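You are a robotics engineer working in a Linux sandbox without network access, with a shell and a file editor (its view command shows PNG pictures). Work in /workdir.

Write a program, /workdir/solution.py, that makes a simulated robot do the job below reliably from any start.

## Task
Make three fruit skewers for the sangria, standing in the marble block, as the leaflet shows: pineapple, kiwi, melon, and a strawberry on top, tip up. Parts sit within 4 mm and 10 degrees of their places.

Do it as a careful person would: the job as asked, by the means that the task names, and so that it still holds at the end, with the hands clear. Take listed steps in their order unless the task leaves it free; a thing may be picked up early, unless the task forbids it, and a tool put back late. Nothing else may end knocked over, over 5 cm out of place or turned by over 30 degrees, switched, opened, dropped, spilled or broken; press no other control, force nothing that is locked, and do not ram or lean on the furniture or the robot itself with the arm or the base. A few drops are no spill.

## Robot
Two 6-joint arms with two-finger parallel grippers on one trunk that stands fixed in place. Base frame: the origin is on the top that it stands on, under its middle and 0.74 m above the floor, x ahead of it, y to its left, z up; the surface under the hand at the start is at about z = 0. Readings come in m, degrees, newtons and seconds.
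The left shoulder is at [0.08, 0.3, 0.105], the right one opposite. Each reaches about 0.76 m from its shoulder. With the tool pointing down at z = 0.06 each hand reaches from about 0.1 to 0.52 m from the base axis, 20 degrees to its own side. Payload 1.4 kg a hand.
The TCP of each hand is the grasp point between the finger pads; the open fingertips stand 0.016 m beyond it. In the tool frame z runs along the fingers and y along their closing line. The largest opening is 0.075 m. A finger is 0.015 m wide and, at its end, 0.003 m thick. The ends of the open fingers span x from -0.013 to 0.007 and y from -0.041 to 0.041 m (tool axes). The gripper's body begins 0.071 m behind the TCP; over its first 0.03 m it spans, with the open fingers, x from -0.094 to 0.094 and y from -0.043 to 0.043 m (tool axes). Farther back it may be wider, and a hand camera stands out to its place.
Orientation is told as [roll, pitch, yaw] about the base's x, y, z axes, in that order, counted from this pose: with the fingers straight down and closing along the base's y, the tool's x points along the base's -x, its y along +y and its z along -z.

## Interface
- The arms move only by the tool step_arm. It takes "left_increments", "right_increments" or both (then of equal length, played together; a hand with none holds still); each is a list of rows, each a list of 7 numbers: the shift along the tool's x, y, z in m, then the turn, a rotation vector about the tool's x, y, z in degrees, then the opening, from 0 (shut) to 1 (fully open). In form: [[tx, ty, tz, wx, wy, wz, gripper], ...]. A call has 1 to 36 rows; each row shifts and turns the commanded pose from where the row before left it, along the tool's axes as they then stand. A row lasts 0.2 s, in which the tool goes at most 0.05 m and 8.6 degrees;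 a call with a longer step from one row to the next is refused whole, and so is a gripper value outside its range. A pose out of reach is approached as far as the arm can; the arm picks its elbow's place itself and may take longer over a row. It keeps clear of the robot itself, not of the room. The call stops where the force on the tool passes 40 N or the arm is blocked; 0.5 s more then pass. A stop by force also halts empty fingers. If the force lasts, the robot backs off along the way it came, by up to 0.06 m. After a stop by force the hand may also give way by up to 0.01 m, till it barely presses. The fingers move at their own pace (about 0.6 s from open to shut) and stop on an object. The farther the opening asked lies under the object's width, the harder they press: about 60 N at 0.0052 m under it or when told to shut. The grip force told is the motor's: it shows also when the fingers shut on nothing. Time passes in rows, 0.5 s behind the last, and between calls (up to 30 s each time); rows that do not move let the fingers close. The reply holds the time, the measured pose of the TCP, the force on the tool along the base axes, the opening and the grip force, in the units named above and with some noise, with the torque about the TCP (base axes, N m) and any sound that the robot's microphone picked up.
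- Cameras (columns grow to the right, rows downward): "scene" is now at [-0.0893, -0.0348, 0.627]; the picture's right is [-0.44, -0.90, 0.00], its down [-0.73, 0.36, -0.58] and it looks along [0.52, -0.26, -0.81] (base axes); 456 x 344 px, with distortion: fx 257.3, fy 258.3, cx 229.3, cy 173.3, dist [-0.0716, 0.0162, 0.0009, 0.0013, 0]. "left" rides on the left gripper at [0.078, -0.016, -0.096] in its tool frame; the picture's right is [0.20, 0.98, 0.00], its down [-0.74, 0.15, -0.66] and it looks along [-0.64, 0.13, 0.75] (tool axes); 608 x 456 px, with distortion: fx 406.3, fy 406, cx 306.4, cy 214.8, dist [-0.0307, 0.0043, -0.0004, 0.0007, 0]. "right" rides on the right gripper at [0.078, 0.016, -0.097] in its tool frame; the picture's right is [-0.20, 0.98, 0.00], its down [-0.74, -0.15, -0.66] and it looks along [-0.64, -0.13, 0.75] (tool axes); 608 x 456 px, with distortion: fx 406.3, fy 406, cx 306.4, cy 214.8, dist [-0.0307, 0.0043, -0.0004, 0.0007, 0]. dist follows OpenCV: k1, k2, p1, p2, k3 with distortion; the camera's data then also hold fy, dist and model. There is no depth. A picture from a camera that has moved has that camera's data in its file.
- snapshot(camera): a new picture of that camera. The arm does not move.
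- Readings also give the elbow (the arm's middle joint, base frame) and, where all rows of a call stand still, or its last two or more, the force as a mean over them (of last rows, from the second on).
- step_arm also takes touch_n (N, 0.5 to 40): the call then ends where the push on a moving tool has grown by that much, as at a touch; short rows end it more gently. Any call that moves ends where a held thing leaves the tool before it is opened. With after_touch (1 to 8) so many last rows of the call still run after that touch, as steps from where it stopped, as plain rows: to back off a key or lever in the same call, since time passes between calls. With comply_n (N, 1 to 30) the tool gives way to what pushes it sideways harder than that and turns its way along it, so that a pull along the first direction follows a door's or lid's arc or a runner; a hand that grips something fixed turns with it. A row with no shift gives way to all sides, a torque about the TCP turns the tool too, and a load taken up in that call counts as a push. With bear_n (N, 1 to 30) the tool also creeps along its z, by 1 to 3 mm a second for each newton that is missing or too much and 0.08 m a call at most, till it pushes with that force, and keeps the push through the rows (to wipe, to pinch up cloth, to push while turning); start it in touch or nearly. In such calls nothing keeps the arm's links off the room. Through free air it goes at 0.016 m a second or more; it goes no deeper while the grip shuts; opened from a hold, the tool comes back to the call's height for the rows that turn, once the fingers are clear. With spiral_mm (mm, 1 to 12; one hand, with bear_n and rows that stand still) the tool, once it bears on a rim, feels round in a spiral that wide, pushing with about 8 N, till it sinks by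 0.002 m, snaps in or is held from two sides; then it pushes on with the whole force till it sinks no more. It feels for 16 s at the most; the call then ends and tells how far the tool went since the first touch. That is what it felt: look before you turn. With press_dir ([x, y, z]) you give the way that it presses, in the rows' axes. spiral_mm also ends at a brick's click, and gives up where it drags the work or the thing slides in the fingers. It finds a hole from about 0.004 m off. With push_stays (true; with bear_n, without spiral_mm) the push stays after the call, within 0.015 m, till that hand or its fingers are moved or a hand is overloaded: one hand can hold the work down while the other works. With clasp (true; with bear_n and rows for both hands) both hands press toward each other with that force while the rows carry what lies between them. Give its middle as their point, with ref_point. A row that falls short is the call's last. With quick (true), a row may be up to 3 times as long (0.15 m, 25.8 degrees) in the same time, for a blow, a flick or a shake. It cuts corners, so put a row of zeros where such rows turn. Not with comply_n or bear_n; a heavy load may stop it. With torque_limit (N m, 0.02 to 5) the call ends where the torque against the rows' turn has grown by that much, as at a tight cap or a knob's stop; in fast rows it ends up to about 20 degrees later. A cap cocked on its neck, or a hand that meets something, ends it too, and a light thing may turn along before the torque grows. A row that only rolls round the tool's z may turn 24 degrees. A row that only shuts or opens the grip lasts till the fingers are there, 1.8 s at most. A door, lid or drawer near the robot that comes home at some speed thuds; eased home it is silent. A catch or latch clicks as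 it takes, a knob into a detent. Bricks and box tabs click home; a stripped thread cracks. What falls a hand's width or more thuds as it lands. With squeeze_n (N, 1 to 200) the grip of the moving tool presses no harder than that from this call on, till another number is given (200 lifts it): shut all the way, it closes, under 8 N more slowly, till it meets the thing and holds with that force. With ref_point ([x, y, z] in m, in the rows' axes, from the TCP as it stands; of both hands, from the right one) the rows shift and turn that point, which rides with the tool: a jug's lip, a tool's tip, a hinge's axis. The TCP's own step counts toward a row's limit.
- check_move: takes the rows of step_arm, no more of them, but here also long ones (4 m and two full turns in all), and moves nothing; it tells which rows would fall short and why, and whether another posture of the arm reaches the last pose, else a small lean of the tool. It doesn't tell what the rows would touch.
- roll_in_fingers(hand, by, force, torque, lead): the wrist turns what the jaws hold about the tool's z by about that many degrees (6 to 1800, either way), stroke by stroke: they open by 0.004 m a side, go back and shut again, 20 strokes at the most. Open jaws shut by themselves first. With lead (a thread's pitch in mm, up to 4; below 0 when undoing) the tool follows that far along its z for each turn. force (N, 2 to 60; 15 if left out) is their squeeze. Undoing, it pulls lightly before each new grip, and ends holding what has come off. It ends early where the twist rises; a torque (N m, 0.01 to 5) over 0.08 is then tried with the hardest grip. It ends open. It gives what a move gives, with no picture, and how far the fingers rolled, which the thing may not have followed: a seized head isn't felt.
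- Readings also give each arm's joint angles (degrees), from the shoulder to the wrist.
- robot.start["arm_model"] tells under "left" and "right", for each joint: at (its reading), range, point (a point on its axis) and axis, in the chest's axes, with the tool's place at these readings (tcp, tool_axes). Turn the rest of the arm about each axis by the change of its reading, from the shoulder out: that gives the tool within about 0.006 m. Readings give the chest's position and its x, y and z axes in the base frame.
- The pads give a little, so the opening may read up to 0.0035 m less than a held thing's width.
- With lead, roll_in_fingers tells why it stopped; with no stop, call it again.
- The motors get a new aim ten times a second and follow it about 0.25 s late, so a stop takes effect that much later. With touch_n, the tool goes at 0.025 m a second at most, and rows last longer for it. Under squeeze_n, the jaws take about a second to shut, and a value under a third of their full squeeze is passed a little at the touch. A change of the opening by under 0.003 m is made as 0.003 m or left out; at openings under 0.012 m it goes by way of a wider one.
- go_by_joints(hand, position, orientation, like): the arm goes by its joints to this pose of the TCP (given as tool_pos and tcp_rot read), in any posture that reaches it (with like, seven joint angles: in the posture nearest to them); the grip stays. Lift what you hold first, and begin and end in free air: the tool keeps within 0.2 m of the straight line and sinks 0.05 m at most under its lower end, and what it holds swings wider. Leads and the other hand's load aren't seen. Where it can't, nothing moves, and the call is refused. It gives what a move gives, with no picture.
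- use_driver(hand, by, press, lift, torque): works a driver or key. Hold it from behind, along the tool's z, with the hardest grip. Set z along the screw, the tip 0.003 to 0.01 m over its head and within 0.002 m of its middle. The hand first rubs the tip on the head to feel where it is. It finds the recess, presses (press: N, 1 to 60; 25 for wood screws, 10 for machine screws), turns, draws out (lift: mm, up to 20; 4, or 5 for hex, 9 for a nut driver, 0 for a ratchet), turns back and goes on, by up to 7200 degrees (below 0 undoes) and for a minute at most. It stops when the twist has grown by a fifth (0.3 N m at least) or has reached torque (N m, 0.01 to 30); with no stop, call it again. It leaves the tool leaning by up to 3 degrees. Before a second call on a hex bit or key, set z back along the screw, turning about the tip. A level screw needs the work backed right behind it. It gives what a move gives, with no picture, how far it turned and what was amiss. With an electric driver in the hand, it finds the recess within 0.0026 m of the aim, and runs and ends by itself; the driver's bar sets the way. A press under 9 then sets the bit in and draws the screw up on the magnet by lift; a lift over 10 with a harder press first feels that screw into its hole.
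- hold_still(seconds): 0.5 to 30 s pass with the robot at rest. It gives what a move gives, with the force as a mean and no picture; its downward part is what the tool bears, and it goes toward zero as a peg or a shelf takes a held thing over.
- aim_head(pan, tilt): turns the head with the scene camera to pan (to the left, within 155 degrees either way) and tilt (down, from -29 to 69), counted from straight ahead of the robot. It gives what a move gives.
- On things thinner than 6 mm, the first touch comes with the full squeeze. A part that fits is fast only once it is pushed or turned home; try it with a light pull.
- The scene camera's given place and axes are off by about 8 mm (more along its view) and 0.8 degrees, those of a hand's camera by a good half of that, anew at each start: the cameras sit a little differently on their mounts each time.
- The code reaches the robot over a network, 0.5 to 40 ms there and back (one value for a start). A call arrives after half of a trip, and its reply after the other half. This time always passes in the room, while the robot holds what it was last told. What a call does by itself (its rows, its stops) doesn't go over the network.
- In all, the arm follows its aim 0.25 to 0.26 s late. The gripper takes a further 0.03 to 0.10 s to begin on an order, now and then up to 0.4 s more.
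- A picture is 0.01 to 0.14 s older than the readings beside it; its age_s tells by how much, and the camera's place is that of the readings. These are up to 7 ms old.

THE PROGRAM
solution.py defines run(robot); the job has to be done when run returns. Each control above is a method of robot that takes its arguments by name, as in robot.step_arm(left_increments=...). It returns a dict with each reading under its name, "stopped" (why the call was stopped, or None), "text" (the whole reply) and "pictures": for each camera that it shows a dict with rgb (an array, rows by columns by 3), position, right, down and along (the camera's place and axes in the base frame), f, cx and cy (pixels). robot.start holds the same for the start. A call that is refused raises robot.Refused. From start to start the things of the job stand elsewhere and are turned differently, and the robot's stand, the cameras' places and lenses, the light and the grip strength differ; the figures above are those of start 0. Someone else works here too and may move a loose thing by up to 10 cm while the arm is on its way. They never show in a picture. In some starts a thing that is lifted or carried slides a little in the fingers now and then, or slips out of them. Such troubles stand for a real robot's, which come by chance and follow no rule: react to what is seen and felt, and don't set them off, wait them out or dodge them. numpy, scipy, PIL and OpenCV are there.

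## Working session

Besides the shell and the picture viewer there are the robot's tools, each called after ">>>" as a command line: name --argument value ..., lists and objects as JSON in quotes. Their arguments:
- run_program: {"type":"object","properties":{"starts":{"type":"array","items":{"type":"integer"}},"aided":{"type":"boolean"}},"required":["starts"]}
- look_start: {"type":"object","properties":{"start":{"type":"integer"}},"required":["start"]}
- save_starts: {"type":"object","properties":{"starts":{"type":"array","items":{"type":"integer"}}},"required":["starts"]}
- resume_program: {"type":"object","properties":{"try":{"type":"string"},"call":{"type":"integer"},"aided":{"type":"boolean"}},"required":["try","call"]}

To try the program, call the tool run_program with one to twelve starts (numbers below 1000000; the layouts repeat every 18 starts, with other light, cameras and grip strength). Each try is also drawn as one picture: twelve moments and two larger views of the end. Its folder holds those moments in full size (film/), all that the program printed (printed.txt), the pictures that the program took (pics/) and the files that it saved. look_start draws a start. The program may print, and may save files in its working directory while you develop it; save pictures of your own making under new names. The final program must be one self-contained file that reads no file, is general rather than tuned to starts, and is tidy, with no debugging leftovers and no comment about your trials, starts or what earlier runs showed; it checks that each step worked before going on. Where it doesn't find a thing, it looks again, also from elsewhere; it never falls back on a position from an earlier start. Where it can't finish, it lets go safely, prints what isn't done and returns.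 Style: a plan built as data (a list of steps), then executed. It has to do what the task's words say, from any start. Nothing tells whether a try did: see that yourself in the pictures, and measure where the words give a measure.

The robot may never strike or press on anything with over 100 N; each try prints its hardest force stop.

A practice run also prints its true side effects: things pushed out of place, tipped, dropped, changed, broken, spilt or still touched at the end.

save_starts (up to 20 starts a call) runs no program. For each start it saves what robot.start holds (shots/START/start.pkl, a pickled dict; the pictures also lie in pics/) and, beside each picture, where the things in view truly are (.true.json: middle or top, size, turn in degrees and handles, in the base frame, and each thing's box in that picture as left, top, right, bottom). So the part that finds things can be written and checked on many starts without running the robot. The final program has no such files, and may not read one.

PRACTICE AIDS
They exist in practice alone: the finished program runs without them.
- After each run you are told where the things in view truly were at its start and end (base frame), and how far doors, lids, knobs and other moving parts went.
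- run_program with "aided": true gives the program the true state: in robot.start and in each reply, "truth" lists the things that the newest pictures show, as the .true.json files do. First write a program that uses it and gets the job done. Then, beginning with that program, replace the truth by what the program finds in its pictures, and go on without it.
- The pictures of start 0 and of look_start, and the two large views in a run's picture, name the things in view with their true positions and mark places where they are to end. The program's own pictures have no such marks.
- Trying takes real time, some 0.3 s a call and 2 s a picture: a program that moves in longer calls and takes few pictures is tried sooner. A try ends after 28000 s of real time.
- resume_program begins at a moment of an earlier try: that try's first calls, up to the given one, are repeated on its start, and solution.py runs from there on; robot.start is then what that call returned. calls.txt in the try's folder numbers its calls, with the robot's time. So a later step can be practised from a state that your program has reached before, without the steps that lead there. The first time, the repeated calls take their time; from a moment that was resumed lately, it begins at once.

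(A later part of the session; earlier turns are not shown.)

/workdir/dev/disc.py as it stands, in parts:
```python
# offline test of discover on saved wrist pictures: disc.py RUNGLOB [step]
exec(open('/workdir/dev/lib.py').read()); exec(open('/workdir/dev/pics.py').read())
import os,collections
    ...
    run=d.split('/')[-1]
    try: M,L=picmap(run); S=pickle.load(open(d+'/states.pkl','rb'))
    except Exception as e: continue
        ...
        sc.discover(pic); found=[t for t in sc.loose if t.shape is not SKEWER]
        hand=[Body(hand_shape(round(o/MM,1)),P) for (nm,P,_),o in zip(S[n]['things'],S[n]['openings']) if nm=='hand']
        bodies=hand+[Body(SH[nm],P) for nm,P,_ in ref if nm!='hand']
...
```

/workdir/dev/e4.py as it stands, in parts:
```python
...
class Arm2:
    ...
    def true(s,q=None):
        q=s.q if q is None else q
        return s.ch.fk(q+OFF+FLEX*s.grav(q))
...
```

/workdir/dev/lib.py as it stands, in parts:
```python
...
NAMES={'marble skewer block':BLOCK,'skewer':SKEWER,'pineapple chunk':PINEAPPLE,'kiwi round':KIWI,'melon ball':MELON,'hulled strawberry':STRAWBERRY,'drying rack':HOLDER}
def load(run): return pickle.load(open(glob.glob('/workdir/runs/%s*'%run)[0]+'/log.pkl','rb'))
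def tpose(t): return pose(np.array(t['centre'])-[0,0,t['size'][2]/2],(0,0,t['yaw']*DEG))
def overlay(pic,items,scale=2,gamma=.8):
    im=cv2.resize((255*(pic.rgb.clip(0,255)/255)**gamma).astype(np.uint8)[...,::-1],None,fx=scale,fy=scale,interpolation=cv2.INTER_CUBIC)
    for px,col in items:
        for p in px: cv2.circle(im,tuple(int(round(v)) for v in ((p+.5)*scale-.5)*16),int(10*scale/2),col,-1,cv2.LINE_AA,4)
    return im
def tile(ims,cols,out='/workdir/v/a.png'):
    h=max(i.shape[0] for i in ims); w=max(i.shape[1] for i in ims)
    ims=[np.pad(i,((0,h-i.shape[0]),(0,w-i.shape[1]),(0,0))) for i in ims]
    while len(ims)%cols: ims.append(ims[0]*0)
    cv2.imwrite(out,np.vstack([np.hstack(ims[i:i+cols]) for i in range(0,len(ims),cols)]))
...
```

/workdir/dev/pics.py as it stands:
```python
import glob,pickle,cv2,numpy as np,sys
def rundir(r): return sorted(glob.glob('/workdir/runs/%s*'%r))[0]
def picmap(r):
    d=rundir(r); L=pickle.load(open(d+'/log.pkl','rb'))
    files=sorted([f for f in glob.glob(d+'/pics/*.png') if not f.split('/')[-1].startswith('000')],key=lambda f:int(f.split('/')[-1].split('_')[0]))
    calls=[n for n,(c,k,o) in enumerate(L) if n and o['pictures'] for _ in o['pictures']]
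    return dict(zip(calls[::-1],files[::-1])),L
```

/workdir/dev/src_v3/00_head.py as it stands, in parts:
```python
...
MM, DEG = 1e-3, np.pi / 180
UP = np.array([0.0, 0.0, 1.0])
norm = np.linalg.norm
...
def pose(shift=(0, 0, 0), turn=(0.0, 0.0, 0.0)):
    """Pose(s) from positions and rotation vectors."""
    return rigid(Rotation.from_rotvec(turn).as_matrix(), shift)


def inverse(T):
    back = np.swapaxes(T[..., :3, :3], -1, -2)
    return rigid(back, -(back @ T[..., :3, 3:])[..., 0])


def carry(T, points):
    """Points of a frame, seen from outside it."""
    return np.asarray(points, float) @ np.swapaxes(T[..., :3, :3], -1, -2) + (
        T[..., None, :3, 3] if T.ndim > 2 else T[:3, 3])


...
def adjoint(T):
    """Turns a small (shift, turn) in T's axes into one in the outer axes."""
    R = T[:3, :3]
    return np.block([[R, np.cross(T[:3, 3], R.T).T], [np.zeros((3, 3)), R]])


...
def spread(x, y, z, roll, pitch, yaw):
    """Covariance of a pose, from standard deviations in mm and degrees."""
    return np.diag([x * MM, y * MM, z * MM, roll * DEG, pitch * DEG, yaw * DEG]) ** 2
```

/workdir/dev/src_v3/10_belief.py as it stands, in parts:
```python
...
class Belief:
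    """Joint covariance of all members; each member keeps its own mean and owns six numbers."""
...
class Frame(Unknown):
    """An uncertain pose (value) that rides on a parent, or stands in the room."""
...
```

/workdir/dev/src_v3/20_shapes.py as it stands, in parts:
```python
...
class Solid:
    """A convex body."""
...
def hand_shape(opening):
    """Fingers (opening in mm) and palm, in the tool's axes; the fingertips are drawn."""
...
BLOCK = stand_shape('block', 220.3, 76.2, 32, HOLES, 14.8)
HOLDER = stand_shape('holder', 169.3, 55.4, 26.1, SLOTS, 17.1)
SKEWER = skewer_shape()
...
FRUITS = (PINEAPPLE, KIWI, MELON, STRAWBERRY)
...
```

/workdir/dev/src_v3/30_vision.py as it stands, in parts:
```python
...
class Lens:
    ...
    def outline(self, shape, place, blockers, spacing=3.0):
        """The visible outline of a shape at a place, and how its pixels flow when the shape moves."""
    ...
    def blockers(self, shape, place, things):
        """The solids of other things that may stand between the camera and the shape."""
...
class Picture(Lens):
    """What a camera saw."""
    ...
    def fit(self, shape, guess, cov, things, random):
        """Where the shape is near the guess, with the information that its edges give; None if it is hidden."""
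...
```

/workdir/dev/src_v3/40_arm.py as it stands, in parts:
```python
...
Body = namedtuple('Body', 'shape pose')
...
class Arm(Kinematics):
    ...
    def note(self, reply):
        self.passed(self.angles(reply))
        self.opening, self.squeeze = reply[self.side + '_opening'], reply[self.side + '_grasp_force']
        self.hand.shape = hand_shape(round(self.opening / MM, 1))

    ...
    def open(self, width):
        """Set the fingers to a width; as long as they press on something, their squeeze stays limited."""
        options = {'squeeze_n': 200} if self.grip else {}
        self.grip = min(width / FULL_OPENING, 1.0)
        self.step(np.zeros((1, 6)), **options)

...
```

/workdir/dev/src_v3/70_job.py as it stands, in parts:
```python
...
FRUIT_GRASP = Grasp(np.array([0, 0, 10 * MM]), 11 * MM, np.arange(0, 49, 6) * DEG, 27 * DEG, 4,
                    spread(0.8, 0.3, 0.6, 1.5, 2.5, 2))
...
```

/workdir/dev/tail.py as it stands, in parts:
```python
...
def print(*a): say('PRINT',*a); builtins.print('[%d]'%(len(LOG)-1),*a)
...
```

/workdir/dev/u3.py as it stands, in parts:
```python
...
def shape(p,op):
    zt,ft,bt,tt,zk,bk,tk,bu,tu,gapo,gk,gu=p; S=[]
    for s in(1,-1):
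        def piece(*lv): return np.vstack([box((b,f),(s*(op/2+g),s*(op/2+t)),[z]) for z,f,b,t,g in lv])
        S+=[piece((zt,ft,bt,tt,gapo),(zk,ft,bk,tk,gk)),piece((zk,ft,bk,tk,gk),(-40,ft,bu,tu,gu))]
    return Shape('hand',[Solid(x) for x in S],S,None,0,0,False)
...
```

```bash
cd /workdir; awk '$1>=395 && $1<=452' runs/020_start81/log.txt | cut -c1-200; grep -h "look" runs/0{17,19,20}*/log.txt | grep -E "look [rl] (pi|ki|me|st|sk) [^|]*\?[^|]*\|.* H" | sed -E 's/\| .* H/| H/' | cut -c1-160 | head -30
```

```text
397 settle 7 calls, left [ 0.1  0.1 -0.5]
398   look l me 0.94/87 p0.3 c0 | bl 0.98/55 c0 | sk 0.99/91 c0 | me 0.94/51 p0.3 c0 | sk 0.94/64 c0 | ki 0.98/62 p0.7 c2 | pi 0.95/19 p0.5 c8 | H[-1.   0.2 -1.6] -30
399   move l 1 legs to [65.  3. 92. 59. 89. -0.] [203. -33. 183.] off [-0.7  1.  -1.5] F [0.2, -3.6, 2.9]
400   look l me 0.91/85 p0.3 c0 | bl 1.00/58 c0 | sk 0.97/90 c0 | me 0.90/46 p0.3 c0 | sk 0.95/69 c0 | ki 0.92/59 p0.7 c1 | pi 1.00/37 p0.6 c9 | H[-0.9  0.2 -1.7] -30
401   move l 1 legs to [ 64.   2. 106.  46.  89.  -0.] [205. -31. 120.] off [-1.  -0.2  1.9] F [0.4, -1.5, 1.6]
403   move l 1 legs to [ 64.  -7. 113.  49.  89.  -0.] [191.   7. 130.] off [-2.8  1.2 -0.3] F [1.4, -3.6, 1.8]
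404   move l 1 legs to [ 62. -11. 105.  66.  85.  -8.] [175.  52. 174.] off [-0.9  0.2 -0.7] F [0.8, -1.6, -0.9]
405   look l bl 0.98/195 c1 | sk 0.84/58 c0 | me 1.00/48 p0.4 c0 | ki 0.94/48 p1.0 c0 | pi 1.00/31 p0.9 c1 | me hid| sk hid| 
405 choose strawberry hole 2 left at [339. 217.   5.] tilt 30 t=1044s
407   move l 1 legs to [ 18. -22. 133.  43.  96.  13.] [295. 224.  90.] off [ 1.3 -1.6 -0.4] F [2.0, -1.4, 2.4]
408   look l bl hid| st 0.99/89 p0.7 c0 | 
409   move l 1 legs to [ 16.  -8. 138.  24.  95.  11.] [335. 217.  25.] off [-0.5  0.9  0.3] F [-1.2, -0.6, 1.9]
409 settle 0 calls, left [-0.7  0.7 -0.1]
411 shut [(30.6, 4.5), (30.6, 4.3)]
412   move l 1 legs to [ 16. -11. 131.  35.  95.  11.] [335. 218.  67.] off [-0.7 -0.2  0.7] F [-0.9, -0.6, -3.3]
413   move l 2 legs to [48. 27. 56. 70. 88.  1.] [356. -49. 200.] off [-1.4 -0.8 -2.1] F [-3.5, 4.8, -5.0]
414   look l st 0.50/47 p0.6 c24 st? 0.57/52 p0.6 c40 st? 0.55/49 p0.6 c11 X| bl hid| sk 0.24/20 c11 sk? 0.48/40 c50 sk? 0.54/45 c28 X| st 0.13/8 p0.0 c1 X| H[-0.3  0.  -1.7] -30
414 PRINT strawberry 1: the skewer is not where it was thought to be
416   move l 1 legs to [-128.   22.   57.   72.   90.    0.] [-204.  649.  241.] off [ -3.    3.7 -13.3] F [3.6, -2.7, -3.8]
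418 survey [280.1 -45. ] [465.8 -30.5]
420   move l 1 legs to [ 57. -11. 105.  64.  87.  -3.] [200.  59. 169.] off [ 1.9 -1.7  2.4] F [3.8, -1.7, 2.9]
421   look l st 0.48/46 p0.6 c27 X| bl 0.98/170 c5 | me 1.00/40 p0.3 c0 | sk 0.88/30 c1 | ki 0.94/47 p1.0 c0 | pi 0.97/33 p0.9 c0 | H[-0.3  0.  -1.7] -30
422   move l 2 legs to [49. 28. 56. 71. 94. 10.] [351. -50. 196.] off [-0.6 -2.8  2.4] F [-0.6, -0.7, -0.6]
423   look l st 0.63/61 p0.6 c68 st? 0.63/57 p0.6 c45 st? 0.51/47 p0.6 c16 X| bl hid| sk 0.95/76 c0 | ho 0.85/151 c8 | H[-0.3  0.  -1.7] -30
423 PRINT strawberry 1: the strawberry is not where it was thought to be
425   move l 2 legs to [-128.   22.   57.   72.   90.    0.] [-206.  650.  234.] off [-2.3  1.8 -6.3] F [-0.5, 1.2, 2.0]
427 survey [279.9 -44.9] [465.6 -30.3]
429   move l 1 legs to [ 58. -10. 104.  66.  90.   4.] [196.  63. 170.] off [-0.3 -3.2  0.3] F [2.2, -1.8, 2.0]
430   look l st 0.42/39 p0.6 c35 X| bl 0.98/157 c0 | me 1.00/47 p0.3 c0 | sk 0.92/45 c0 | ki 0.96/52 p1.0 c0 | pi 0.97/33 p0.9 c1 | H[-0.3  0.  -1.7] -30
431   move l 2 legs to [50. 28. 55. 72. 97. 15.] [352. -49. 195.] off [-1.1 -2.9  4.1] F [1.1, -1.2, 2.5]
432   look l st 0.47/45 p0.5 c15 st? 0.54/47 p0.6 c42 st? 0.56/49 p0.6 c17 X| bl hid| sk 0.91/71 c0 | ho 0.89/178 c2 | H[-0.3  0.  -1.7] -30
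432 PRINT strawberry 1: the strawberry is not where it was thought to be
435   move l 3 legs to [-128.   22.   57.   72.   90.    0.] [-208.  649.  219.] off [-0.3  2.8  8.1] F [-3.0, 5.0, 3.0]
437 survey [279.7 -44.9] [465.4 -30.2]
439   move l 1 legs to [61. -5. 98. 70. 92. 10.] [190.  44. 180.] off [ 0.7 -0.7 -0.1] F [1.8, -3.1, 2.8]
440   look l st 0.53/49 p0.5 c20 X| bl 0.96/138 c1 | me 1.00/52 p0.4 c0 | sk 0.87/41 c0 | ki 0.95/53 p1.0 c0 | pi 0.97/34 p0.8 c2 | H[-0.3  0.  -1.7] -30
441   move l 1 legs to [ 10. -18. 134.  45. 110.  42.] [298. 278.  69.] off [1.3 2.5 0.5] F [3.0, -2.1, 0.9]
442   look l st 0.51/48 p0.4 c37 st? 0.54/51 p0.5 c19 st? 0.52/48 p0.6 c10 X| bl hid| H[-0.3  0.  -1.7] -30
443   move l 1 legs to [ 10. -15. 141.  36. 110.  42.] [299. 282.  35.] off [ 0.7 -0.5 -0.3] F [0.3, -0.3, 1.6]
443 settle 0 calls, left [ 0.6 -0.4 -0.6]
444   move l 1 legs to [ 10. -14. 143.  33. 110.  42.] [300. 283.  26.] off [-1.  -0.8 -2.5] F [0.8, -0.5, 4.5]
446   move l 1 legs to [ 14. -21. 138.  47. 112.  47.] [282. 271.  62.] off [-0.9  0.3  0.5] F [-0.9, 2.1, -1.7]
446 set_down done
446 choose strawberry hole 2 left at [304. 286.   5.] tilt 24 t=1217s
448   move l 1 legs to [ 16. -10. 121.  68. 113.  78.] [288. 255.  93.] off [-1.   0.7  0.4] F [-2.9, 1.1, -1.5]
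449   look l bl hid| st 0.95/84 p0.7 c4 | 
450   move l 1 legs to [ 15.  -9. 120.  67. 113.  77.] [297. 255.  93.] off [-0.3  0.6  1. ] F [-2.9, -0.5, -0.7]
451   look l bl hid| st 0.93/84 p0.7 c1 | 
452   move l 1 legs to [  8.  -3. 131.  47. 112.  69.] [311. 285.  25.] off [ 1.2 -1.7  1.1] F [0.2, -0.6, 2.0]
38   look r sk 0.95/225 c27 sk? 0.95/224 c19 | H[-2.5  0.5  0.1] -17
76   look r sk 0.85/198 c99 sk? 0.93/223 c2 | H[-6.1  0.2  1.3] -23
82   look r sk 0.93/186 c30 sk? 0.94/197 c0 | H[-6.5  0.1  1.5] -24
88   look r sk 0.93/188 c54 sk? 0.94/199 c0 | H[-6.6  0.1  1.5] -26
158   look r pi 0.95/76 p0.9 c54 pi? 0.56/50 p0.5 c7 pi? 0.95/78 p0.9 c4 | H[ 1.9 -0.1  1.7] -52
217   look l ki 0.92/108 p0.9 c34 ki? 0.89/106 p0.9 c14 | H[ 4.1 -0.2  2.1] -29
313   look r st 0.55/56 p0.7 c7 st? 0.54/54 p0.7 c4 st? 0.56/53 p0.8 c2 | H[0.7 0.  1.1] -44
339   look r st 0.57/55 p0.6 c7 st? 0.64/60 p0.8 c8 | H[0.1 0.  0.7] -41
190   look r ki 0.94/109 p0.9 c47 ki? 0.94/109 p0.9 c16 | H[3.2 0.2 2.1] -22
128   look r pi 0.89/86 p0.7 c31 pi? 0.90/95 p0.6 c2 | H[ 0.9 -0.2  1.9] -27
188   look l pi 0.95/70 p0.9 c43 pi? 0.12/8 p0.5 c9 pi? 0.57/44 p0.6 c5 X| H[-0.2 -0.  -0.9] -36
165   look r pi 0.85/98 p0.9 c35 pi? 0.85/98 p0.9 c13 | H[5.5 0.2 3.2] -20
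146   look r pi 0.78/85 p0.6 c30 pi? 0.78/84 p0.6 c10 | H[3.  0.  0.2] -20
220   look r ki 0.94/101 p0.6 c26 ki? 0.95/102 p0.6 c9 | H[2.4 0.1 3.4] -28
289   look r st 0.60/54 p0.9 c24 st? 0.67/64 p0.8 c10 | H[ 2.8 -0.1  1.1] -38
304   look r st 0.51/49 p0.9 c23 st? 0.78/80 p0.6 c0 | H[ 2.7 -0.1  0.1] -30
312   look r st 0.55/53 p0.9 c22 st? 0.57/55 p0.9 c17 | H[ 3.4 -0.1  1. ] -30
432   look r st 0.59/60 p0.6 c8 st? 0.66/64 p0.6 c2 | H[ 1.9 -0.4  0.3] -29
100   look r sk 0.87/200 c135 sk? 0.86/186 c1 | H[-0.8 -0.  -1.6] -21
148   look l pi 0.80/56 p0.9 c57 pi? 0.56/51 p0.6 c23 pi? 0.85/60 p0.9 c5 | H[ 1.5 -0.4  0.5] -50
414   look l st 0.50/47 p0.6 c24 st? 0.57/52 p0.6 c40 st? 0.55/49 p0.6 c11 X| H[-0.3  0.  -1.7] -30
423   look l st 0.63/61 p0.6 c68 st? 0.63/57 p0.6 c45 st? 0.51/47 p0.6 c16 X| H[-0.3  0.  -1.7] -30
432   look l st 0.47/45 p0.5 c15 st? 0.54/47 p0.6 c42 st? 0.56/49 p0.6 c17 X| H[-0.3  0.  -1.7] -30
442   look l st 0.51/48 p0.4 c37 st? 0.54/51 p0.5 c19 st? 0.52/48 p0.6 c10 X| H[-0.3  0.  -1.7] -30
```

```bash
cd /workdir; grep "look" runs/0{17,19,20}*/log.txt | grep -E "look [rl] (pi|ki|me|st) 0\.[0-7][^|]*\|.* H" | sed -E 's/\| .* H/| H/; s/runs.//; s/.log.txt:/ /' | awk '{k=$1" "$5; if(c[k]++<2) print}' | cut -c1-150; cat > dev/held.py <<'EOF'
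exec(open('/workdir/dev/lib.py').read()); exec(open('/workdir/dev/pics.py').read())
SH={s.name:s for s in (BLOCK,HOLDER,SKEWER,*FRUITS)}
ims=[]
for a in sys.argv[1:]:
    run,n=a.split(':'); n=int(n); M,L=picmap(run); S=pickle.load(open(rundir(run)+'/states.pkl','rb'))[n]
    im=cv2.imread(M[n])[...,::-1]; cam=list(L[n][2]['pictures'])[0]; dd=dict(L[n][2]['pictures'][cam],rgb=im)
    pic=Picture(dd,Frame(Belief(),S['eye'],np.eye(6))); ops=iter(S['openings'])
    B=[Body(hand_shape(round(next(ops)/MM,1)) if nm=='hand' else SH[nm],P) for nm,P,_ in S['things']]
    hand=min([b for b in B if b.shape.name=='hand'],key=lambda b:norm(b.pose[:3,3]-S['eye'][:3,3]))
    part=B[[b is hand for b in B].index(True)+1]; place=inverse(hand.pose)@part.pose; pad=FRUIT_GRASP.pad; g=np.random.default_rng(0); res=[]
    for t in range(-60,61,15):
        p=pose(pad,(0,t*DEG,0))@pose(-pad)@place
        about=adjoint(inverse(p)@pose(pad,(0,np.arctan2(p[0,2],p[2,2]),0))); cov=about@spread(3,.6,3,4,6,4)@about.T
        f=pic.fit(part.shape,hand.pose@p,2*cov,[b for b in B if b is not part],g); v=inverse(hand.pose)@f.pose
        res.append((f.share,f,'%d:%.2f/%d>%.0f'%(t,f.share,f.edges,np.degrees(np.arctan2(v[0,2],-v[2,2]))),(carry(v,.011*UP)-pad)/MM,np.degrees(np.arcsin(v[1,2]))))
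    best=max(res,key=lambda r:r[0]); print(a,'was %.0f'%np.degrees(np.arctan2(place[0,2],-place[2,2])),*[r[2] for r in res],best[3],'roll %.0f'%best[4])
    o=pic.outline(part.shape,best[1].pose,pic.blockers(part.shape,best[1].pose,[b for b in B if b is not part]),5); c=(o.pixels.mean(0)*2).astype(int)
    ims.append(overlay(pic,[(o.pixels,(255,255,0))])[max(c[1]-150,0):c[1]+150,c[0]-150:c[0]+150][::-1,::-1])
tile(ims,4)
EOF
```

```text
017_start37 307   look r st 0.78/78 p0.6 c0 | H[-1.  -0.  -1.5] -28
017_start37 324   look r st 0.73/73 p0.6 c7 | H[ 1.  -0.1  0.2] -28
017_start38 156   look r pi 0.77/79 p0.8 c1 | H[-0.8  0.1 -0.9] -10
017_start38 166   look r pi 0.71/71 p0.8 c0 | H[-0.8  0.1 -0.9] -10
017_start38 362   look r st 0.78/80 p0.7 c4 | H[-0.4  0.   0.3] -35
017_start38 366   look r st 0.76/78 p0.6 c1 | H[-0.4 -0.   0.3] -35
017_start40 171   look r pi 0.76/66 p0.6 c2 | H[-1.7 -0.2  0.2] -28
017_start40 334   look r st 0.60/52 p0.8 c19 | H[2.1 0.  1.3] -24
017_start40 339   look r st 0.64/53 p0.9 c3 | H[2.  0.  1.4] -24
017_start44 343   look r st 0.76/78 p0.7 c3 | H[-1.4 -0.1 -1.5] -28
017_start44 346   look r st 0.76/78 p0.7 c1 | H[-1.4 -0.  -1.5] -28
017_start48 338   look l st 0.75/80 p0.5 c2 | H[-1.1  0.1 -1.4] -27
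017_start48 349   look l st 0.75/80 p0.6 c0 | H[-1.1  0.1 -1.4] -27
017_start50 130   look l pi 0.78/78 p0.9 c1 | H[-0.9  0.  -0. ] -21
017_start50 133   look l pi 0.73/74 p0.9 c0 | H[-1. -0. -0.] -21
017_start50 197   look l ki 0.79/89 p1.0 c1 | H[-0.8  0.1 -1.2] -22
017_start50 331   look l st 0.79/93 p0.7 c0 | H[-1.6  0.1 -2. ] -25
017_start50 336   look l st 0.75/88 p0.6 c0 | H[-1.6  0.  -2. ] -25
017_start51 328   look r st 0.74/80 p0.7 c1 | H[ 0.8 -0.  -0.6] -27
017_start51 330   look r st 0.79/84 p0.7 c2 | H[ 0.8  0.  -0.5] -28
019_start54 237   look r pi 0.73/72 p0.7 c1 | H[-0.4 -0.  -1.2] -29
019_start54 241   look r pi 0.64/59 p0.7 c1 | H[-0.5 -0.  -1.2] -29
019_start54 393   look r st 0.76/83 p0.7 c0 | H[ 1.  -0.   0.6] -29
019_start54 419   look r st 0.67/76 p0.7 c5 | H[ 2.5 -0.1 -1.2] -24
019_start55 135   look r pi 0.79/71 p0.6 c1 | H[-2.   0.1 -1.9] -22
019_start55 156   look r pi 0.79/70 p0.5 c3 | H[-1.2 -0.  -0.1] -31
019_start55 292   look r st 0.78/77 p0.5 c3 | H[-0.5 -0.  -1.8] -26
019_start55 295   look r st 0.78/76 p0.5 c0 | H[-0.5 -0.  -1.7] -27
019_start56 120   look r pi 0.76/80 p0.8 c1 | H[-1.   0.  -0.2] -22
019_start56 124   look r pi 0.76/79 p0.8 c0 | H[-1.   0.  -0.2] -22
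019_start56 289   look r st 0.74/93 p0.7 c0 | H[ 3.  -0.  -0.6] -29
019_start56 291   look r st 0.75/94 p0.7 c0 | H[ 3.  -0.  -0.6] -29
019_start57 362   look r st 0.62/65 p0.8 c5 | H[0.1 0.1 0.7] -34
019_start57 365   look r st 0.64/67 p0.8 c1 | H[0.1 0.1 0.6] -34
019_start58 112   look r pi 0.75/75 p0.6 c1 | H[-0.   0.  -0.5] -17
019_start58 151   look r pi 0.74/64 p0.7 c0 | H[-0.6 -0.2 -0.7] -28
019_start58 270   look r me 0.73/57 p0.7 c7 | H[ 0.   0.1 -0.1] -42
019_start58 273   look r me 0.68/52 p0.7 c1 | H[ 0.  0. -0.] -42
019_start58 296   look r st 0.79/76 p0.6 c0 | H[-2.1 -0.1 -0.5] -27
019_start58 316   look r st 0.73/71 p0.7 c2 | H[ 0.4 -0.2  0.8] -22
019_start60 347   look r st 0.77/74 p0.5 c0 | H[-0.1 -0.   0.6] -28
019_start60 366   look r st 0.79/89 p0.7 c0 | H[-1.4  0.  -1.7] -27
019_start63 154   look r pi 0.76/75 p0.8 c4 | H[ 0.1 -0.1 -0.6] -34
019_start63 348   look r me 0.79/79 p0.6 c1 | H[-0.6  0.1 -0.5] 13
019_start63 389   look r st 0.77/82 p0.6 c2 | H[-0.1  0.   0.4] -27
019_start63 394   look r st 0.78/83 p0.6 c1 | H[-0.2  0.1  0.4] -27
019_start66 362   look r st 0.79/89 p0.6 c4 | H[-0.8 -0.1  0.2] -27
019_start66 369   look r st 0.79/89 p0.5 c0 | H[-0.8 -0.2  0.2] -27
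019_start68 171   look l pi 0.76/71 p0.8 c0 | H[-2.3 -0.4 -0.6] -17
019_start68 189   look l pi 0.76/74 p0.8 c1 | H[-0.1  0.  -0.4] -22
019_start68 350   look l st 0.73/79 p0.6 c0 | H[ 0.   0.1 -0. ] -25
019_start68 354   look l st 0.79/85 p0.6 c0 | H[ 0.   0.1 -0.1] -25
019_start69 159   look r pi 0.75/69 p0.7 c2 | H[-1.  -0.1 -2. ] -28
019_start69 315   look r st 0.77/83 p0.6 c0 | H[-0.5  0.  -1. ] -24
019_start69 321   look r st 0.76/84 p0.6 c0 | H[-0.5  0.  -1. ] -24
019_start70 159   look r pi 0.78/70 p0.7 c0 | H[-1.9 -0.1 -1.7] -28
019_start70 305   look r st 0.66/73 p0.7 c0 | H[-1.5 -0.  -1.7] -24
019_start70 312   look r st 0.70/76 p0.7 c1 | H[-1.5 -0.1 -1.8] -23
019_start71 252   look r st 0.74/78 p0.7 c6 | H[ 1.  -0.   1.1] -28
019_start71 257   look r st 0.75/79 p0.7 c0 | H[ 1.  -0.   1.1] -29
020_start59 328   look r st 0.67/64 p0.9 c15 | H[ 2.2 -0.   0.8] -29
020_start59 331   look r st 0.58/55 p0.9 c3 | H[ 2.2 -0.1  0.9] -29
020_start61 146   look r pi 0.78/85 p0.6 c30 pi? 0.78/84 p0.6 c10 | H[3.  0.  0.2] -20
020_start61 300   look r st 0.79/85 p0.6 c2 | H[-1.3  0.  -1.5] -28
020_start61 305   look r st 0.79/84 p0.6 c0 | H[-1.3 -0.  -1.4] -28
020_start62 472   look r st 0.74/76 p0.6 c1 | H[ 0.5 -0.1 -0.1] -30
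020_start62 501   look r st 0.76/78 p0.7 c0 | H[ 0.7 -0.1  0.5] -28
020_start64 282   look r st 0.72/70 p0.8 c2 | H[ 2.3 -0.1  0.3] -31
020_start64 289   look r st 0.60/54 p0.9 c24 st? 0.67/64 p0.8 c10 | H[ 2.8 -0.1  1.1] -38
020_start65 99   look r pi 0.77/79 p0.8 c2 | H[-1.8 -0.1 -1.2] -22
020_start65 102   look r pi 0.72/73 p0.8 c0 | H[-1.9 -0.1 -1.2] -22
020_start65 281   look r st 0.64/61 p0.5 c5 | H[-0.2 -0.1  1.6] -28
020_start65 284   look r st 0.64/61 p0.5 c1 | H[-0.3 -0.2  1.6] -28
020_start67 152   look r pi 0.76/67 p0.6 c0 | H[-1.7  0.1 -2. ] -23
020_start67 318   look r st 0.77/81 p0.7 c2 | H[-0.1 -0.1  0.9] -28
020_start67 343   look r st 0.65/65 p0.6 c6 | H[ 0.2 -0.3  1. ] -24
020_start72 246   look r pi 0.76/74 p0.7 c3 | H[-1.2  0.3 -0.2] -29
020_start72 411   look r st 0.78/81 p0.7 c0 | H[1.  0.  0.5] -29
020_start72 413   look r st 0.77/80 p0.7 c0 | H[ 1.  -0.   0.5] -30
020_start74 270   look r st 0.77/79 p0.7 c0 | H[-0.7 -0.  -1. ] -28
020_start74 272   look r st 0.79/81 p0.7 c0 | H[-0.7 -0.  -1. ] -28
020_start75 542   look r st 0.67/66 p0.8 c10 | H[-1.   0.1  0.8] -36
020_start75 546   look r st 0.72/71 p0.8 c1 | H[-1.1  0.1  0.8] -37
020_start78 308   look r st 0.67/70 p0.5 c2 | H[-0.6 -0.2  0.7] -23
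020_start78 313   look r st 0.66/68 p0.6 c1 | H[-0.6 -0.2  0.7] -23
020_start81 414   look l st 0.50/47 p0.6 c24 st? 0.57/52 p0.6 c40 st? 0.55/49 p0.6 c11 X| H[-0.3  0.  -1.7] -30
020_start81 421   look l st 0.48/46 p0.6 c27 X| H[-0.3  0.  -1.7] -30
020_start89 313   look r st 0.60/52 p0.8 c10 | H[1.7 0.1 1.7] -30
020_start89 316   look r st 0.59/51 p0.7 c4 | H[1.6 0.1 1.7] -32
```

```bash
cd /workdir; python3 dev/held.py 020_start81:414 020_start81:423 020_start81:442 017_start40:339 019_start54:419 019_start57:365 019_start70:305 020_start59:331 020_start64:289 020_start65:284 020_start78:313 020_start89:316
```

```text
020_start81:414 was -30 -60:0.50/53>27 -45:0.56/61>24 -30:0.74/78>6 -15:0.54/51>-11 0:0.52/48>-31 15:0.49/45>-31 30:0.52/54>-71 45:0.57/53>-87 60:0.43/40>-97 [-1.91  0.53 -0.8 ] roll 11
020_start81:423 was -30 -60:0.57/59>29 -45:0.56/57>25 -30:0.80/82>7 -15:0.66/59>-26 0:0.67/62>-27 15:0.46/42>-36 30:0.36/32>-85 45:0.48/45>-87 60:0.48/45>-97 [-1.5   0.26 -1.8 ] roll 9
020_start81:442 was -30 -60:0.65/71>30 -45:0.79/86>9 -30:0.79/80>6 -15:0.60/55>-19 0:0.63/59>-27 15:0.59/54>-40 30:0.49/50>-72 45:0.53/50>-88 60:0.50/50>-96 [-1.37  0.41 -1.24] roll 11
017_start40:339 was -24 -60:0.52/51>38 -45:0.59/55>2 -30:0.52/48>1 -15:0.57/52>-6 0:0.59/51>-22 15:0.51/44>-36 30:0.53/46>-38 45:0.51/42>-93 60:0.57/52>-94 [-5.29 -1.52 10.46] roll 6
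019_start54:419 was -24 -60:0.40/46>44 -45:0.46/55>10 -30:0.45/51>-10 -15:0.73/83>-21 0:0.77/88>-25 15:0.75/86>-22 30:0.71/77>-27 45:0.53/61>-84 60:0.45/51>-93 [ 2.19 -0.09 -0.63] roll 0
019_start57:365 was -34 -60:0.59/70>15 -45:0.41/46>7 -30:0.68/76>-11 -15:0.62/65>-36 0:0.69/72>-36 15:0.69/72>-36 30:0.54/55>-83 45:0.50/58>-80 60:0.63/69>-85 [-2.18 -0.26  3.83] roll -4
019_start70:305 was -24 -60:0.45/56>41 -45:0.36/37>3 -30:0.45/49>0 -15:0.73/80>-22 0:0.71/77>-22 15:0.72/77>-28 30:0.55/55>-37 45:0.55/56>-81 60:0.50/53>-91 [-2.49 -0.28 -0.6 ] roll 1
020_start59:331 was -29 -60:0.43/46>12 -45:0.47/49>0 -30:0.51/50>-11 -15:0.55/55>-14 0:0.54/51>-19 15:0.66/63>-36 30:0.65/62>-34 45:0.52/47>-89 60:0.50/51>-92 [-0.43 -0.88  3.92] roll 3
020_start64:289 was -38 -60:0.34/36>-6 -45:0.48/48>-8 -30:0.58/59>-17 -15:0.63/64>-18 0:0.63/60>-39 15:0.78/77>-33 30:0.56/54>-84 45:0.60/59>-87 60:0.57/59>-95 [ 1.33 -0.25  1.47] roll -0
020_start65:284 was -28 -60:0.26/26>62 -45:0.51/52>8 -30:0.21/22>-23 -15:0.58/56>-25 0:0.64/61>-29 15:0.40/38>-28 30:0.53/49>-38 45:0.47/44>-92 60:0.61/58>-104 [-2.68 -0.6   4.95] roll 1
020_start78:313 was -23 -60:0.32/36>63 -45:0.45/49>10 -30:0.50/53>0 -15:0.67/68>-23 0:0.67/70>-24 15:0.61/59>-36 30:0.58/57>-37 45:0.47/47>-91 60:0.50/50>-96 [-2.93 -0.58  3.58] roll 2
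020_start89:316 was -32 -60:0.32/32>3 -45:0.46/43>0 -30:0.54/49>-8 -15:0.57/52>-11 0:0.63/54>-35 15:0.69/62>-30 30:0.16/16>-89 45:0.52/47>-92 60:0.53/50>-99 [-1.41 -0.69  4.26] roll 0
```

View /workdir/v/a.png

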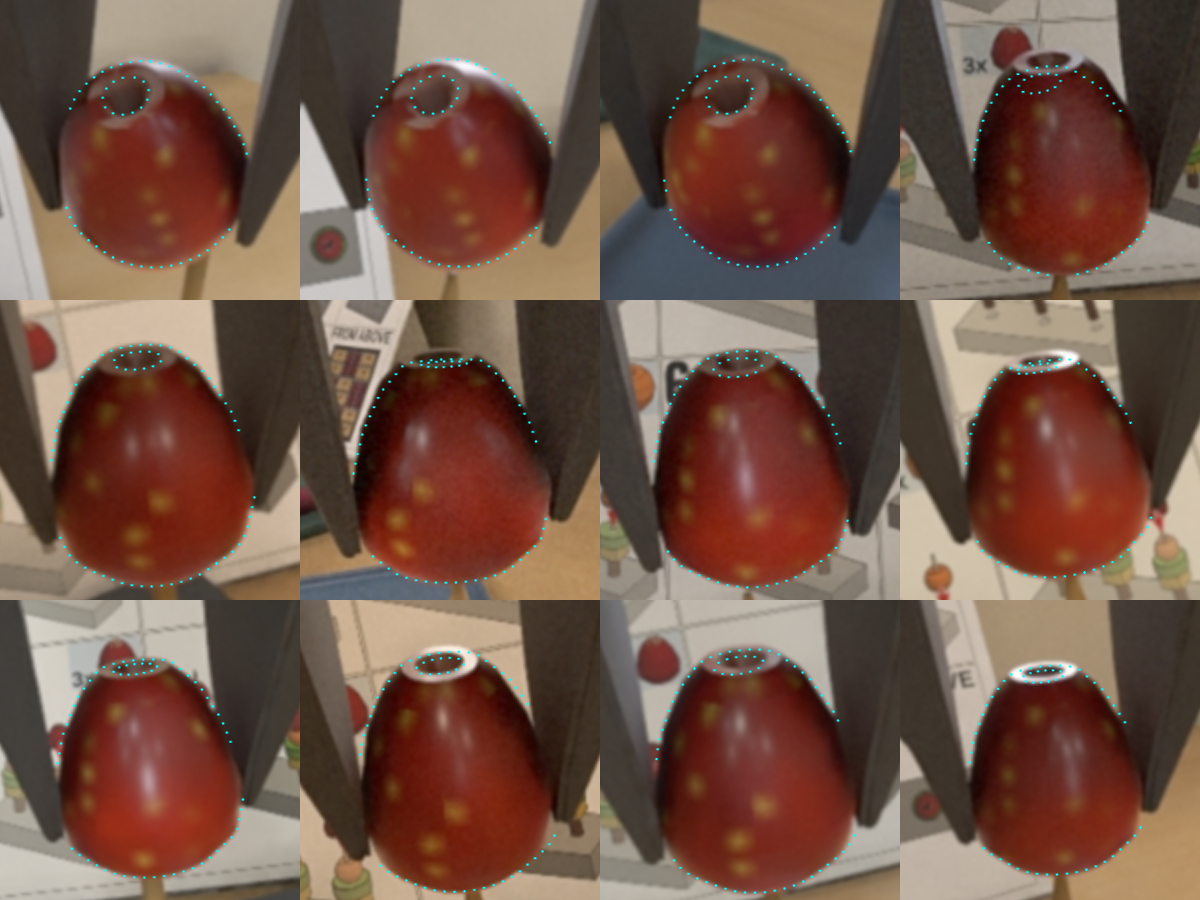

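```bash
cd /workdir; python3 - <<'EOF'
import json,glob,collections
S=collections.Counter()
for f in glob.glob('shots/*/pics/*.true.json'):
    for t in json.load(open(f))['things']:
        S[t['name'],tuple(t.get('size',()))]+=1
for k,v in sorted(S.items()): 
    if 'straw' in k[0] or 'melon' in k[0] or 'kiwi' in k[0] or 'pine' in k[0]: print(k,v)
EOF
cat > dev/held2.py <<'EOF'
exec(open('/workdir/dev/lib.py').read()); exec(open('/workdir/dev/pics.py').read())
SH={s.name:s for s in (BLOCK,HOLDER,SKEWER,*FRUITS)}
ims=[]
for a in sys.argv[1:]:
    run,n=a.split(':'); n=int(n); M,L=picmap(run); S=pickle.load(open(rundir(run)+'/states.pkl','rb'))[n]
    im=cv2.imread(M[n])[...,::-1]; cam=list(L[n][2]['pictures'])[0]; dd=dict(L[n][2]['pictures'][cam],rgb=im)
    pic=Picture(dd,Frame(Belief(),S['eye'],np.eye(6))); ops=iter(S['openings'])
    B=[Body(hand_shape(round(next(ops)/MM,1)) if nm=='hand' else SH[nm],P) for nm,P,_ in S['things']]
    hand=min([b for b in B if b.shape.name=='hand'],key=lambda b:norm(b.pose[:3,3]-S['eye'][:3,3]))
    part=B[[b is hand for b in B].index(True)+1]; print(a,[round(o/MM,1) for o in S['openings']],end='; ')
    o=pic.outline(part.shape,part.pose,[],5); c=(o.pixels.mean(0)*3).astype(int)
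    ims.append(overlay(pic,[(o.pixels,(255,255,0))],3,.6)[max(c[1]-200,0):c[1]+200,c[0]-200:c[0]+200][::-1,::-1])
tile(ims,3)
EOF
python3 dev/held2.py 017_start40:339 019_start57:365 020_start59:331 020_start65:284 020_start78:313 020_start89:316
```

```text
('hulled strawberry', (0.033, 0.033, 0.032)) 162
('kiwi round', (0.04, 0.04, 0.016)) 156
('melon ball', (0.029, 0.029, 0.023)) 159
('pineapple chunk', (0.029, 0.029, 0.019)) 159
017_start40:339 [28.6, 75.1]; 019_start57:365 [30.6, 43.0]; 020_start59:331 [29.6, 75.0]; 020_start65:284 [28.2, 74.9]; 020_start78:313 [29.4, 75.0]; 020_start89:316 [29.4, 75.0]; 
```

View /workdir/v/a.png

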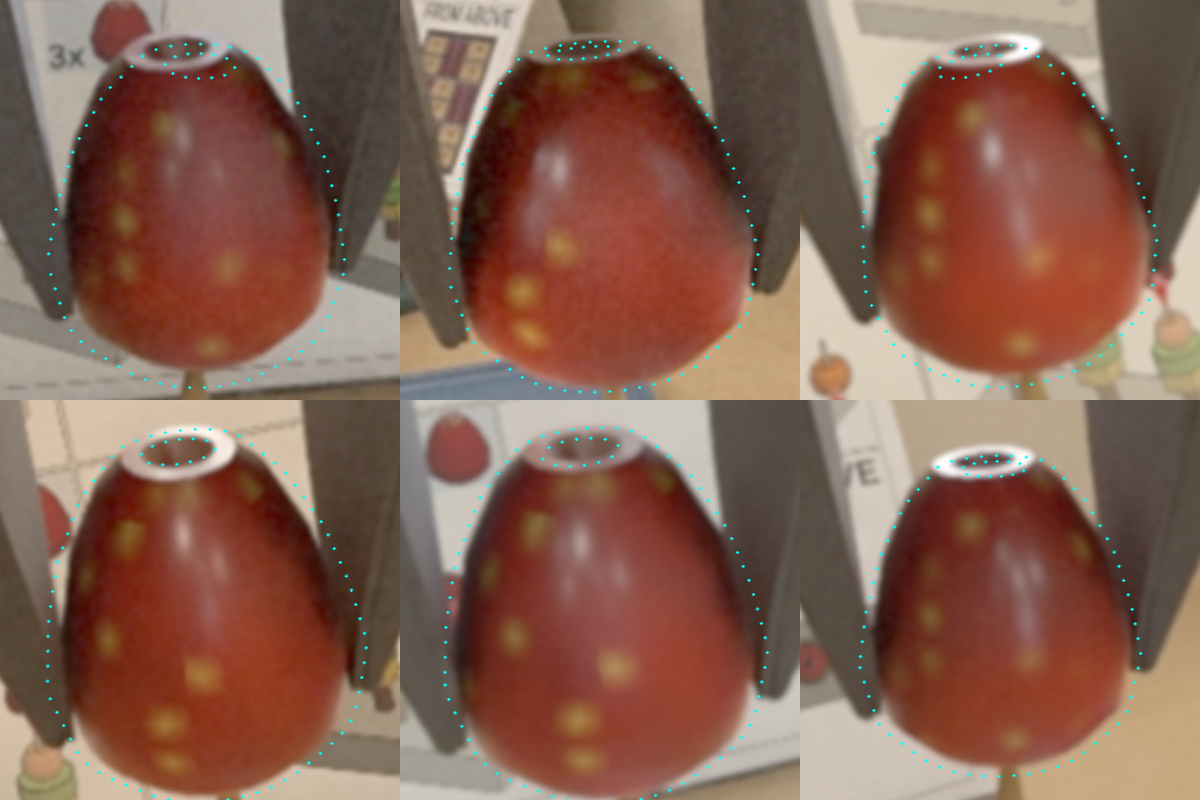

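```bash
cd /workdir; cat > dev/held3.py <<'EOF'
exec(open('/workdir/dev/lib.py').read()); exec(open('/workdir/dev/pics.py').read())
SH={s.name:s for s in (BLOCK,HOLDER,SKEWER,*FRUITS)}
import re
R=[]
for d in sorted(glob.glob('/workdir/runs/%s*'%sys.argv[1])):
  run=d.split('/')[-1]; M,L=picmap(run); SS=pickle.load(open(d+'/states.pkl','rb')); fresh=False; calls=[]
  for l in open(d+'/log.txt'):
    if ' shut ' in l: fresh=True
    if fresh and re.match(r'\d+ +look . (%s) .* H'%sys.argv[2],l): calls.append(int(l.split()[0])); fresh=False
  for n in calls:
    S=SS[n]; im=cv2.imread(M[n])[...,::-1]; cam=list(L[n][2]['pictures'])[0]; dd=dict(L[n][2]['pictures'][cam],rgb=im)
    pic=Picture(dd,Frame(Belief(),S['eye'],np.eye(6))); ops=iter(S['openings'])
    B=[Body(hand_shape(round(next(ops)/MM,1)) if nm=='hand' else SH[nm],P) for nm,P,_ in S['things']]
    hand=min([b for b in B if b.shape.name=='hand'],key=lambda b:norm(b.pose[:3,3]-S['eye'][:3,3]))
    part=B[[b is hand for b in B].index(True)+1]; p=inverse(hand.pose)@part.pose; pad=FRUIT_GRASP.pad; g=np.random.default_rng(0); res=[]
    about=adjoint(inverse(p)@pose(pad,(0,np.arctan2(p[0,2],p[2,2]),0))); cov=about@spread(1.5,.4,1.5,2,3,2)@about.T
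    ray=carry(inverse(part.pose),S['eye'][:3,3])-.012*UP; cov[:3,:3]+=np.outer(ray,ray)*.05**2; y=p[1,:3]
    for sy in np.arange(.84,1.03,.02):
        Q=np.eye(3)+(sy-1)*np.outer(y,y); sh=part.shape._replace(drawn=[c@Q for c in part.shape.drawn],solids=[Solid(s.points@Q) for s in part.shape.solids])
        f=pic.fit(sh,part.pose,cov,[b for b in B if b is not part],g); v=inverse(hand.pose)@f.pose
        res.append((f.share,sy,(carry(v,.011*UP)-pad)/MM,np.degrees(np.arctan2(v[0,2],-v[2,2]))))
    sc=np.array([r[0] for r in res]); k=np.convolve(sc,[.3,.4,.3],'same').argmax(); b=res[k]; o=L[n-1][2]
    op=o[cam+'_opening']/MM; R.append((op,b[1],b[0],sc[8],*b[2])); print(run,n,part.shape.name[:2],'open %.1f F %.1f sy %.2f share %.2f (%.2f)'%(op,o[cam+'_grasp_force'],b[1],b[0],sc[8]),b[2].round(1),'%.0f'%b[3])
R=np.array(R); print(R.mean(0),R.std(0)); print(np.polyfit(R[:,0]/(part.shape.width/MM),R[:,1],1))
EOF
export OMP_NUM_THREADS=1 OPENBLAS_NUM_THREADS=1; python3 dev/held3.py 020 st > /tmp/a.txt & (for k in me ki pi; do python3 dev/held3.py 020_start[67] $k | tail -8; done > /tmp/b.txt); wait; cat /tmp/a.txt /tmp/b.txt
```

```text
020_start59 328 st open 29.6 F 5.7 sy 0.92 share 0.79 (0.66) [ 1.9  0.  -0.1] -35
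020_start59 352 st open 30.6 F 4.3 sy 0.96 share 0.93 (0.78) [ 1.1 -0.1  1. ] -27
020_start59 377 st open 31.2 F 2.9 sy 0.96 share 0.92 (0.74) [ 2.7 -0.   0.7] -26
020_start61 300 st open 30.6 F 4.2 sy 0.96 share 0.91 (0.81) [-1.3  0.  -1.9] -27
020_start61 321 st open 30.3 F 5.3 sy 0.94 share 0.83 (0.71) [ 2.3 -0.  -1.8] -30
020_start61 345 st open 30.3 F 4.9 sy 0.94 share 0.80 (0.68) [ 0.8  0.  -0.8] -35
020_start62 472 st open 30.8 F 4.4 sy 0.96 share 0.96 (0.80) [ 1.2  0.1 -1.4] -30
020_start62 495 st open 30.4 F 4.8 sy 0.96 share 0.94 (0.77) [ 0.4 -0.1  0.3] -26
020_start64 282 st open 30.6 F 5.7 sy 0.96 share 0.90 (0.76) [ 1.9 -0.1  0.6] -33
020_start64 304 st open 30.6 F 5.2 sy 0.96 share 0.95 (0.79) [ 3.2 -0.  -1. ] -31
020_start64 329 st open 31.4 F 3.2 sy 0.92 share 0.77 (0.66) [-0.9 -0.1  0.4] -40
020_start65 281 st open 28.2 F 8.2 sy 0.90 share 0.96 (0.56) [-1.   0.   1.8] -24
020_start65 302 st open 30.4 F 5.7 sy 0.96 share 0.91 (0.80) [0.6 0.1 0.3] -27
020_start65 324 st open 30.4 F 6.4 sy 0.96 share 0.88 (0.78) [-1.3 -0.   0.5] -33
020_start67 318 st open 31.0 F 5.0 sy 0.96 share 0.89 (0.82) [-0.6 -0.2  1.1] -27
020_start67 343 st open 29.4 F 6.2 sy 0.94 share 0.87 (0.68) [ 0.4 -0.1  0.4] -25
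020_start67 368 st open 30.7 F 4.8 sy 0.96 share 0.89 (0.73) [ 1.5 -0.1 -1.6] -31
020_start72 408 st open 30.7 F 4.7 sy 0.96 share 0.97 (0.82) [ 0.7 -0.2  0.5] -27
020_start72 429 st open 28.8 F 7.4 sy 0.90 share 0.95 (0.66) [1.3 0.  0.2] -25
020_start72 450 st open 31.3 F 3.2 sy 0.98 share 0.85 (0.81) [-0.9 -0.2 -0.1] -23
020_start74 267 st open 30.7 F 5.4 sy 0.96 share 0.87 (0.79) [-1.4 -0.1 -0.4] -28
020_start74 287 st open 30.7 F 4.4 sy 0.96 share 0.91 (0.79) [-1.3 -0.2 -0.3] -28
020_start75 542 st open 30.8 F 4.2 sy 0.94 share 0.75 (0.61) [-2.1  0.   0.9] -36
020_start75 562 st open 31.3 F 2.6 sy 0.98 share 0.94 (0.88) [-1.2  0.  -2. ] -25
020_start78 308 st open 29.4 F 6.2 sy 0.94 share 0.86 (0.68) [-1.3 -0.1  1.2] -25
020_start78 329 st open 30.4 F 4.9 sy 0.96 share 0.83 (0.74) [-0.1  0.  -2. ] -25
020_start78 355 st open 30.9 F 2.2 sy 0.96 share 0.79 (0.48) [ 0.5 -0.2  3.1] -38
020_start81 414 st open 30.6 F 3.9 sy 0.86 share 0.55 (0.54) [-2.4  1.   4.3] -37
020_start81 458 st open 30.6 F 4.8 sy 0.96 share 0.92 (0.75) [-1.  -0.   0.3] -25
020_start81 481 st open 31.2 F 4.2 sy 0.98 share 0.86 (0.85) [-0.5 -0.1  0.5] -25
020_start81 502 st open 30.9 F 3.8 sy 0.98 share 0.91 (0.88) [-1.2 -0.1 -0.7] -24
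020_start89 313 st open 29.4 F 5.8 sy 0.92 share 0.94 (0.61) [ 1.  -0.   0.8] -32
020_start89 332 st open 30.8 F 3.6 sy 0.96 share 0.89 (0.80) [ 3.  -0.1 -1.1] -33
020_start89 351 st open 30.8 F 4.6 sy 0.96 share 0.94 (0.75) [ 1.3  0.  -0.7] -30
[30.46  0.95  0.88  0.74  0.21 -0.02  0.09] [0.71 0.03 0.08 0.09 1.48 0.2  1.34]
[0.7 0.3]
020_start74 240 me open 27.9 F 7.3 sy 1.00 share 0.93 (0.93) [-1.  -0.2 -0.6] -25
020_start75 306 me open 28.2 F 6.9 sy 0.98 share 0.93 (0.86) [-2.1 -0.1 -1.2] -25
020_start75 339 me open 28.1 F 5.2 sy 1.00 share 0.96 (0.96) [ 2.5  0.  -2.3] -36
020_start78 240 me open 28.2 F 6.6 sy 1.00 share 0.94 (0.94) [-1.9 -0.2 -1.1] -24
020_start78 261 me open 27.9 F 6.4 sy 1.00 share 0.92 (0.92) [ 0.5 -0.1  0.3] -30
020_start78 284 me open 27.9 F 5.7 sy 0.98 share 0.89 (0.85) [ 0.2 -0.  -0.7] -32
[27.99  1.    0.95  0.94 -0.29 -0.13 -0.58] [0.2  0.01 0.03 0.04 1.43 0.08 1.07]
[0.07 0.92]
020_start75 237 ki open 37.7 F 3.8 sy 0.98 share 0.98 (0.92) [-0.7  0.4 -0.1] -24
020_start75 261 ki open 36.0 F 7.2 sy 0.94 share 0.98 (0.85) [-1.2 -0.3 -0.9] -24
020_start75 286 ki open 37.6 F 5.9 sy 0.98 share 0.91 (0.93) [-0.5 -0.4  1.4] -23
020_start78 173 ki open 37.7 F 4.6 sy 0.98 share 0.96 (0.89) [-2.7 -0.2 -0.7] -23
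020_start78 196 ki open 37.6 F 4.2 sy 0.98 share 0.94 (0.88) [-1.1 -0.2  0.7] -30
020_start78 221 ki open 37.8 F 4.4 sy 0.98 share 0.87 (0.86) [ 0.7 -0.2  0.8] -30
[37.55  0.98  0.95  0.91 -0.76 -0.27  0.6 ] [0.54 0.01 0.03 0.04 1.13 0.19 1.77]
[0.85 0.17]
020_start75 150 pi open 27.5 F 8.4 sy 0.96 share 0.94 (0.85) [-2.2 -0.1 -1.7] -23
020_start75 176 pi open 27.5 F 7.7 sy 0.96 share 0.98 (0.86) [-1.7 -0.2 -1.3] -23
020_start75 209 pi open 27.9 F 4.8 sy 0.98 share 0.99 (0.92) [ 0.1  0.2 -0.4] -23
020_start78 108 pi open 27.9 F 4.0 sy 0.96 share 0.90 (0.80) [ 0.4 -0.1  2.7] -23
020_start78 129 pi open 27.6 F 8.1 sy 0.96 share 0.97 (0.84) [-2.3 -0.2 -1.5] -24
020_start78 151 pi open 27.8 F 6.6 sy 0.96 share 0.92 (0.83) [ 0.5 -0.  -0.5] -31
[27.67  0.96  0.96  0.85 -0.75 -0.12 -0.45] [0.25 0.01 0.03 0.05 1.41 0.12 1.31]
[0.79 0.2 ]
```

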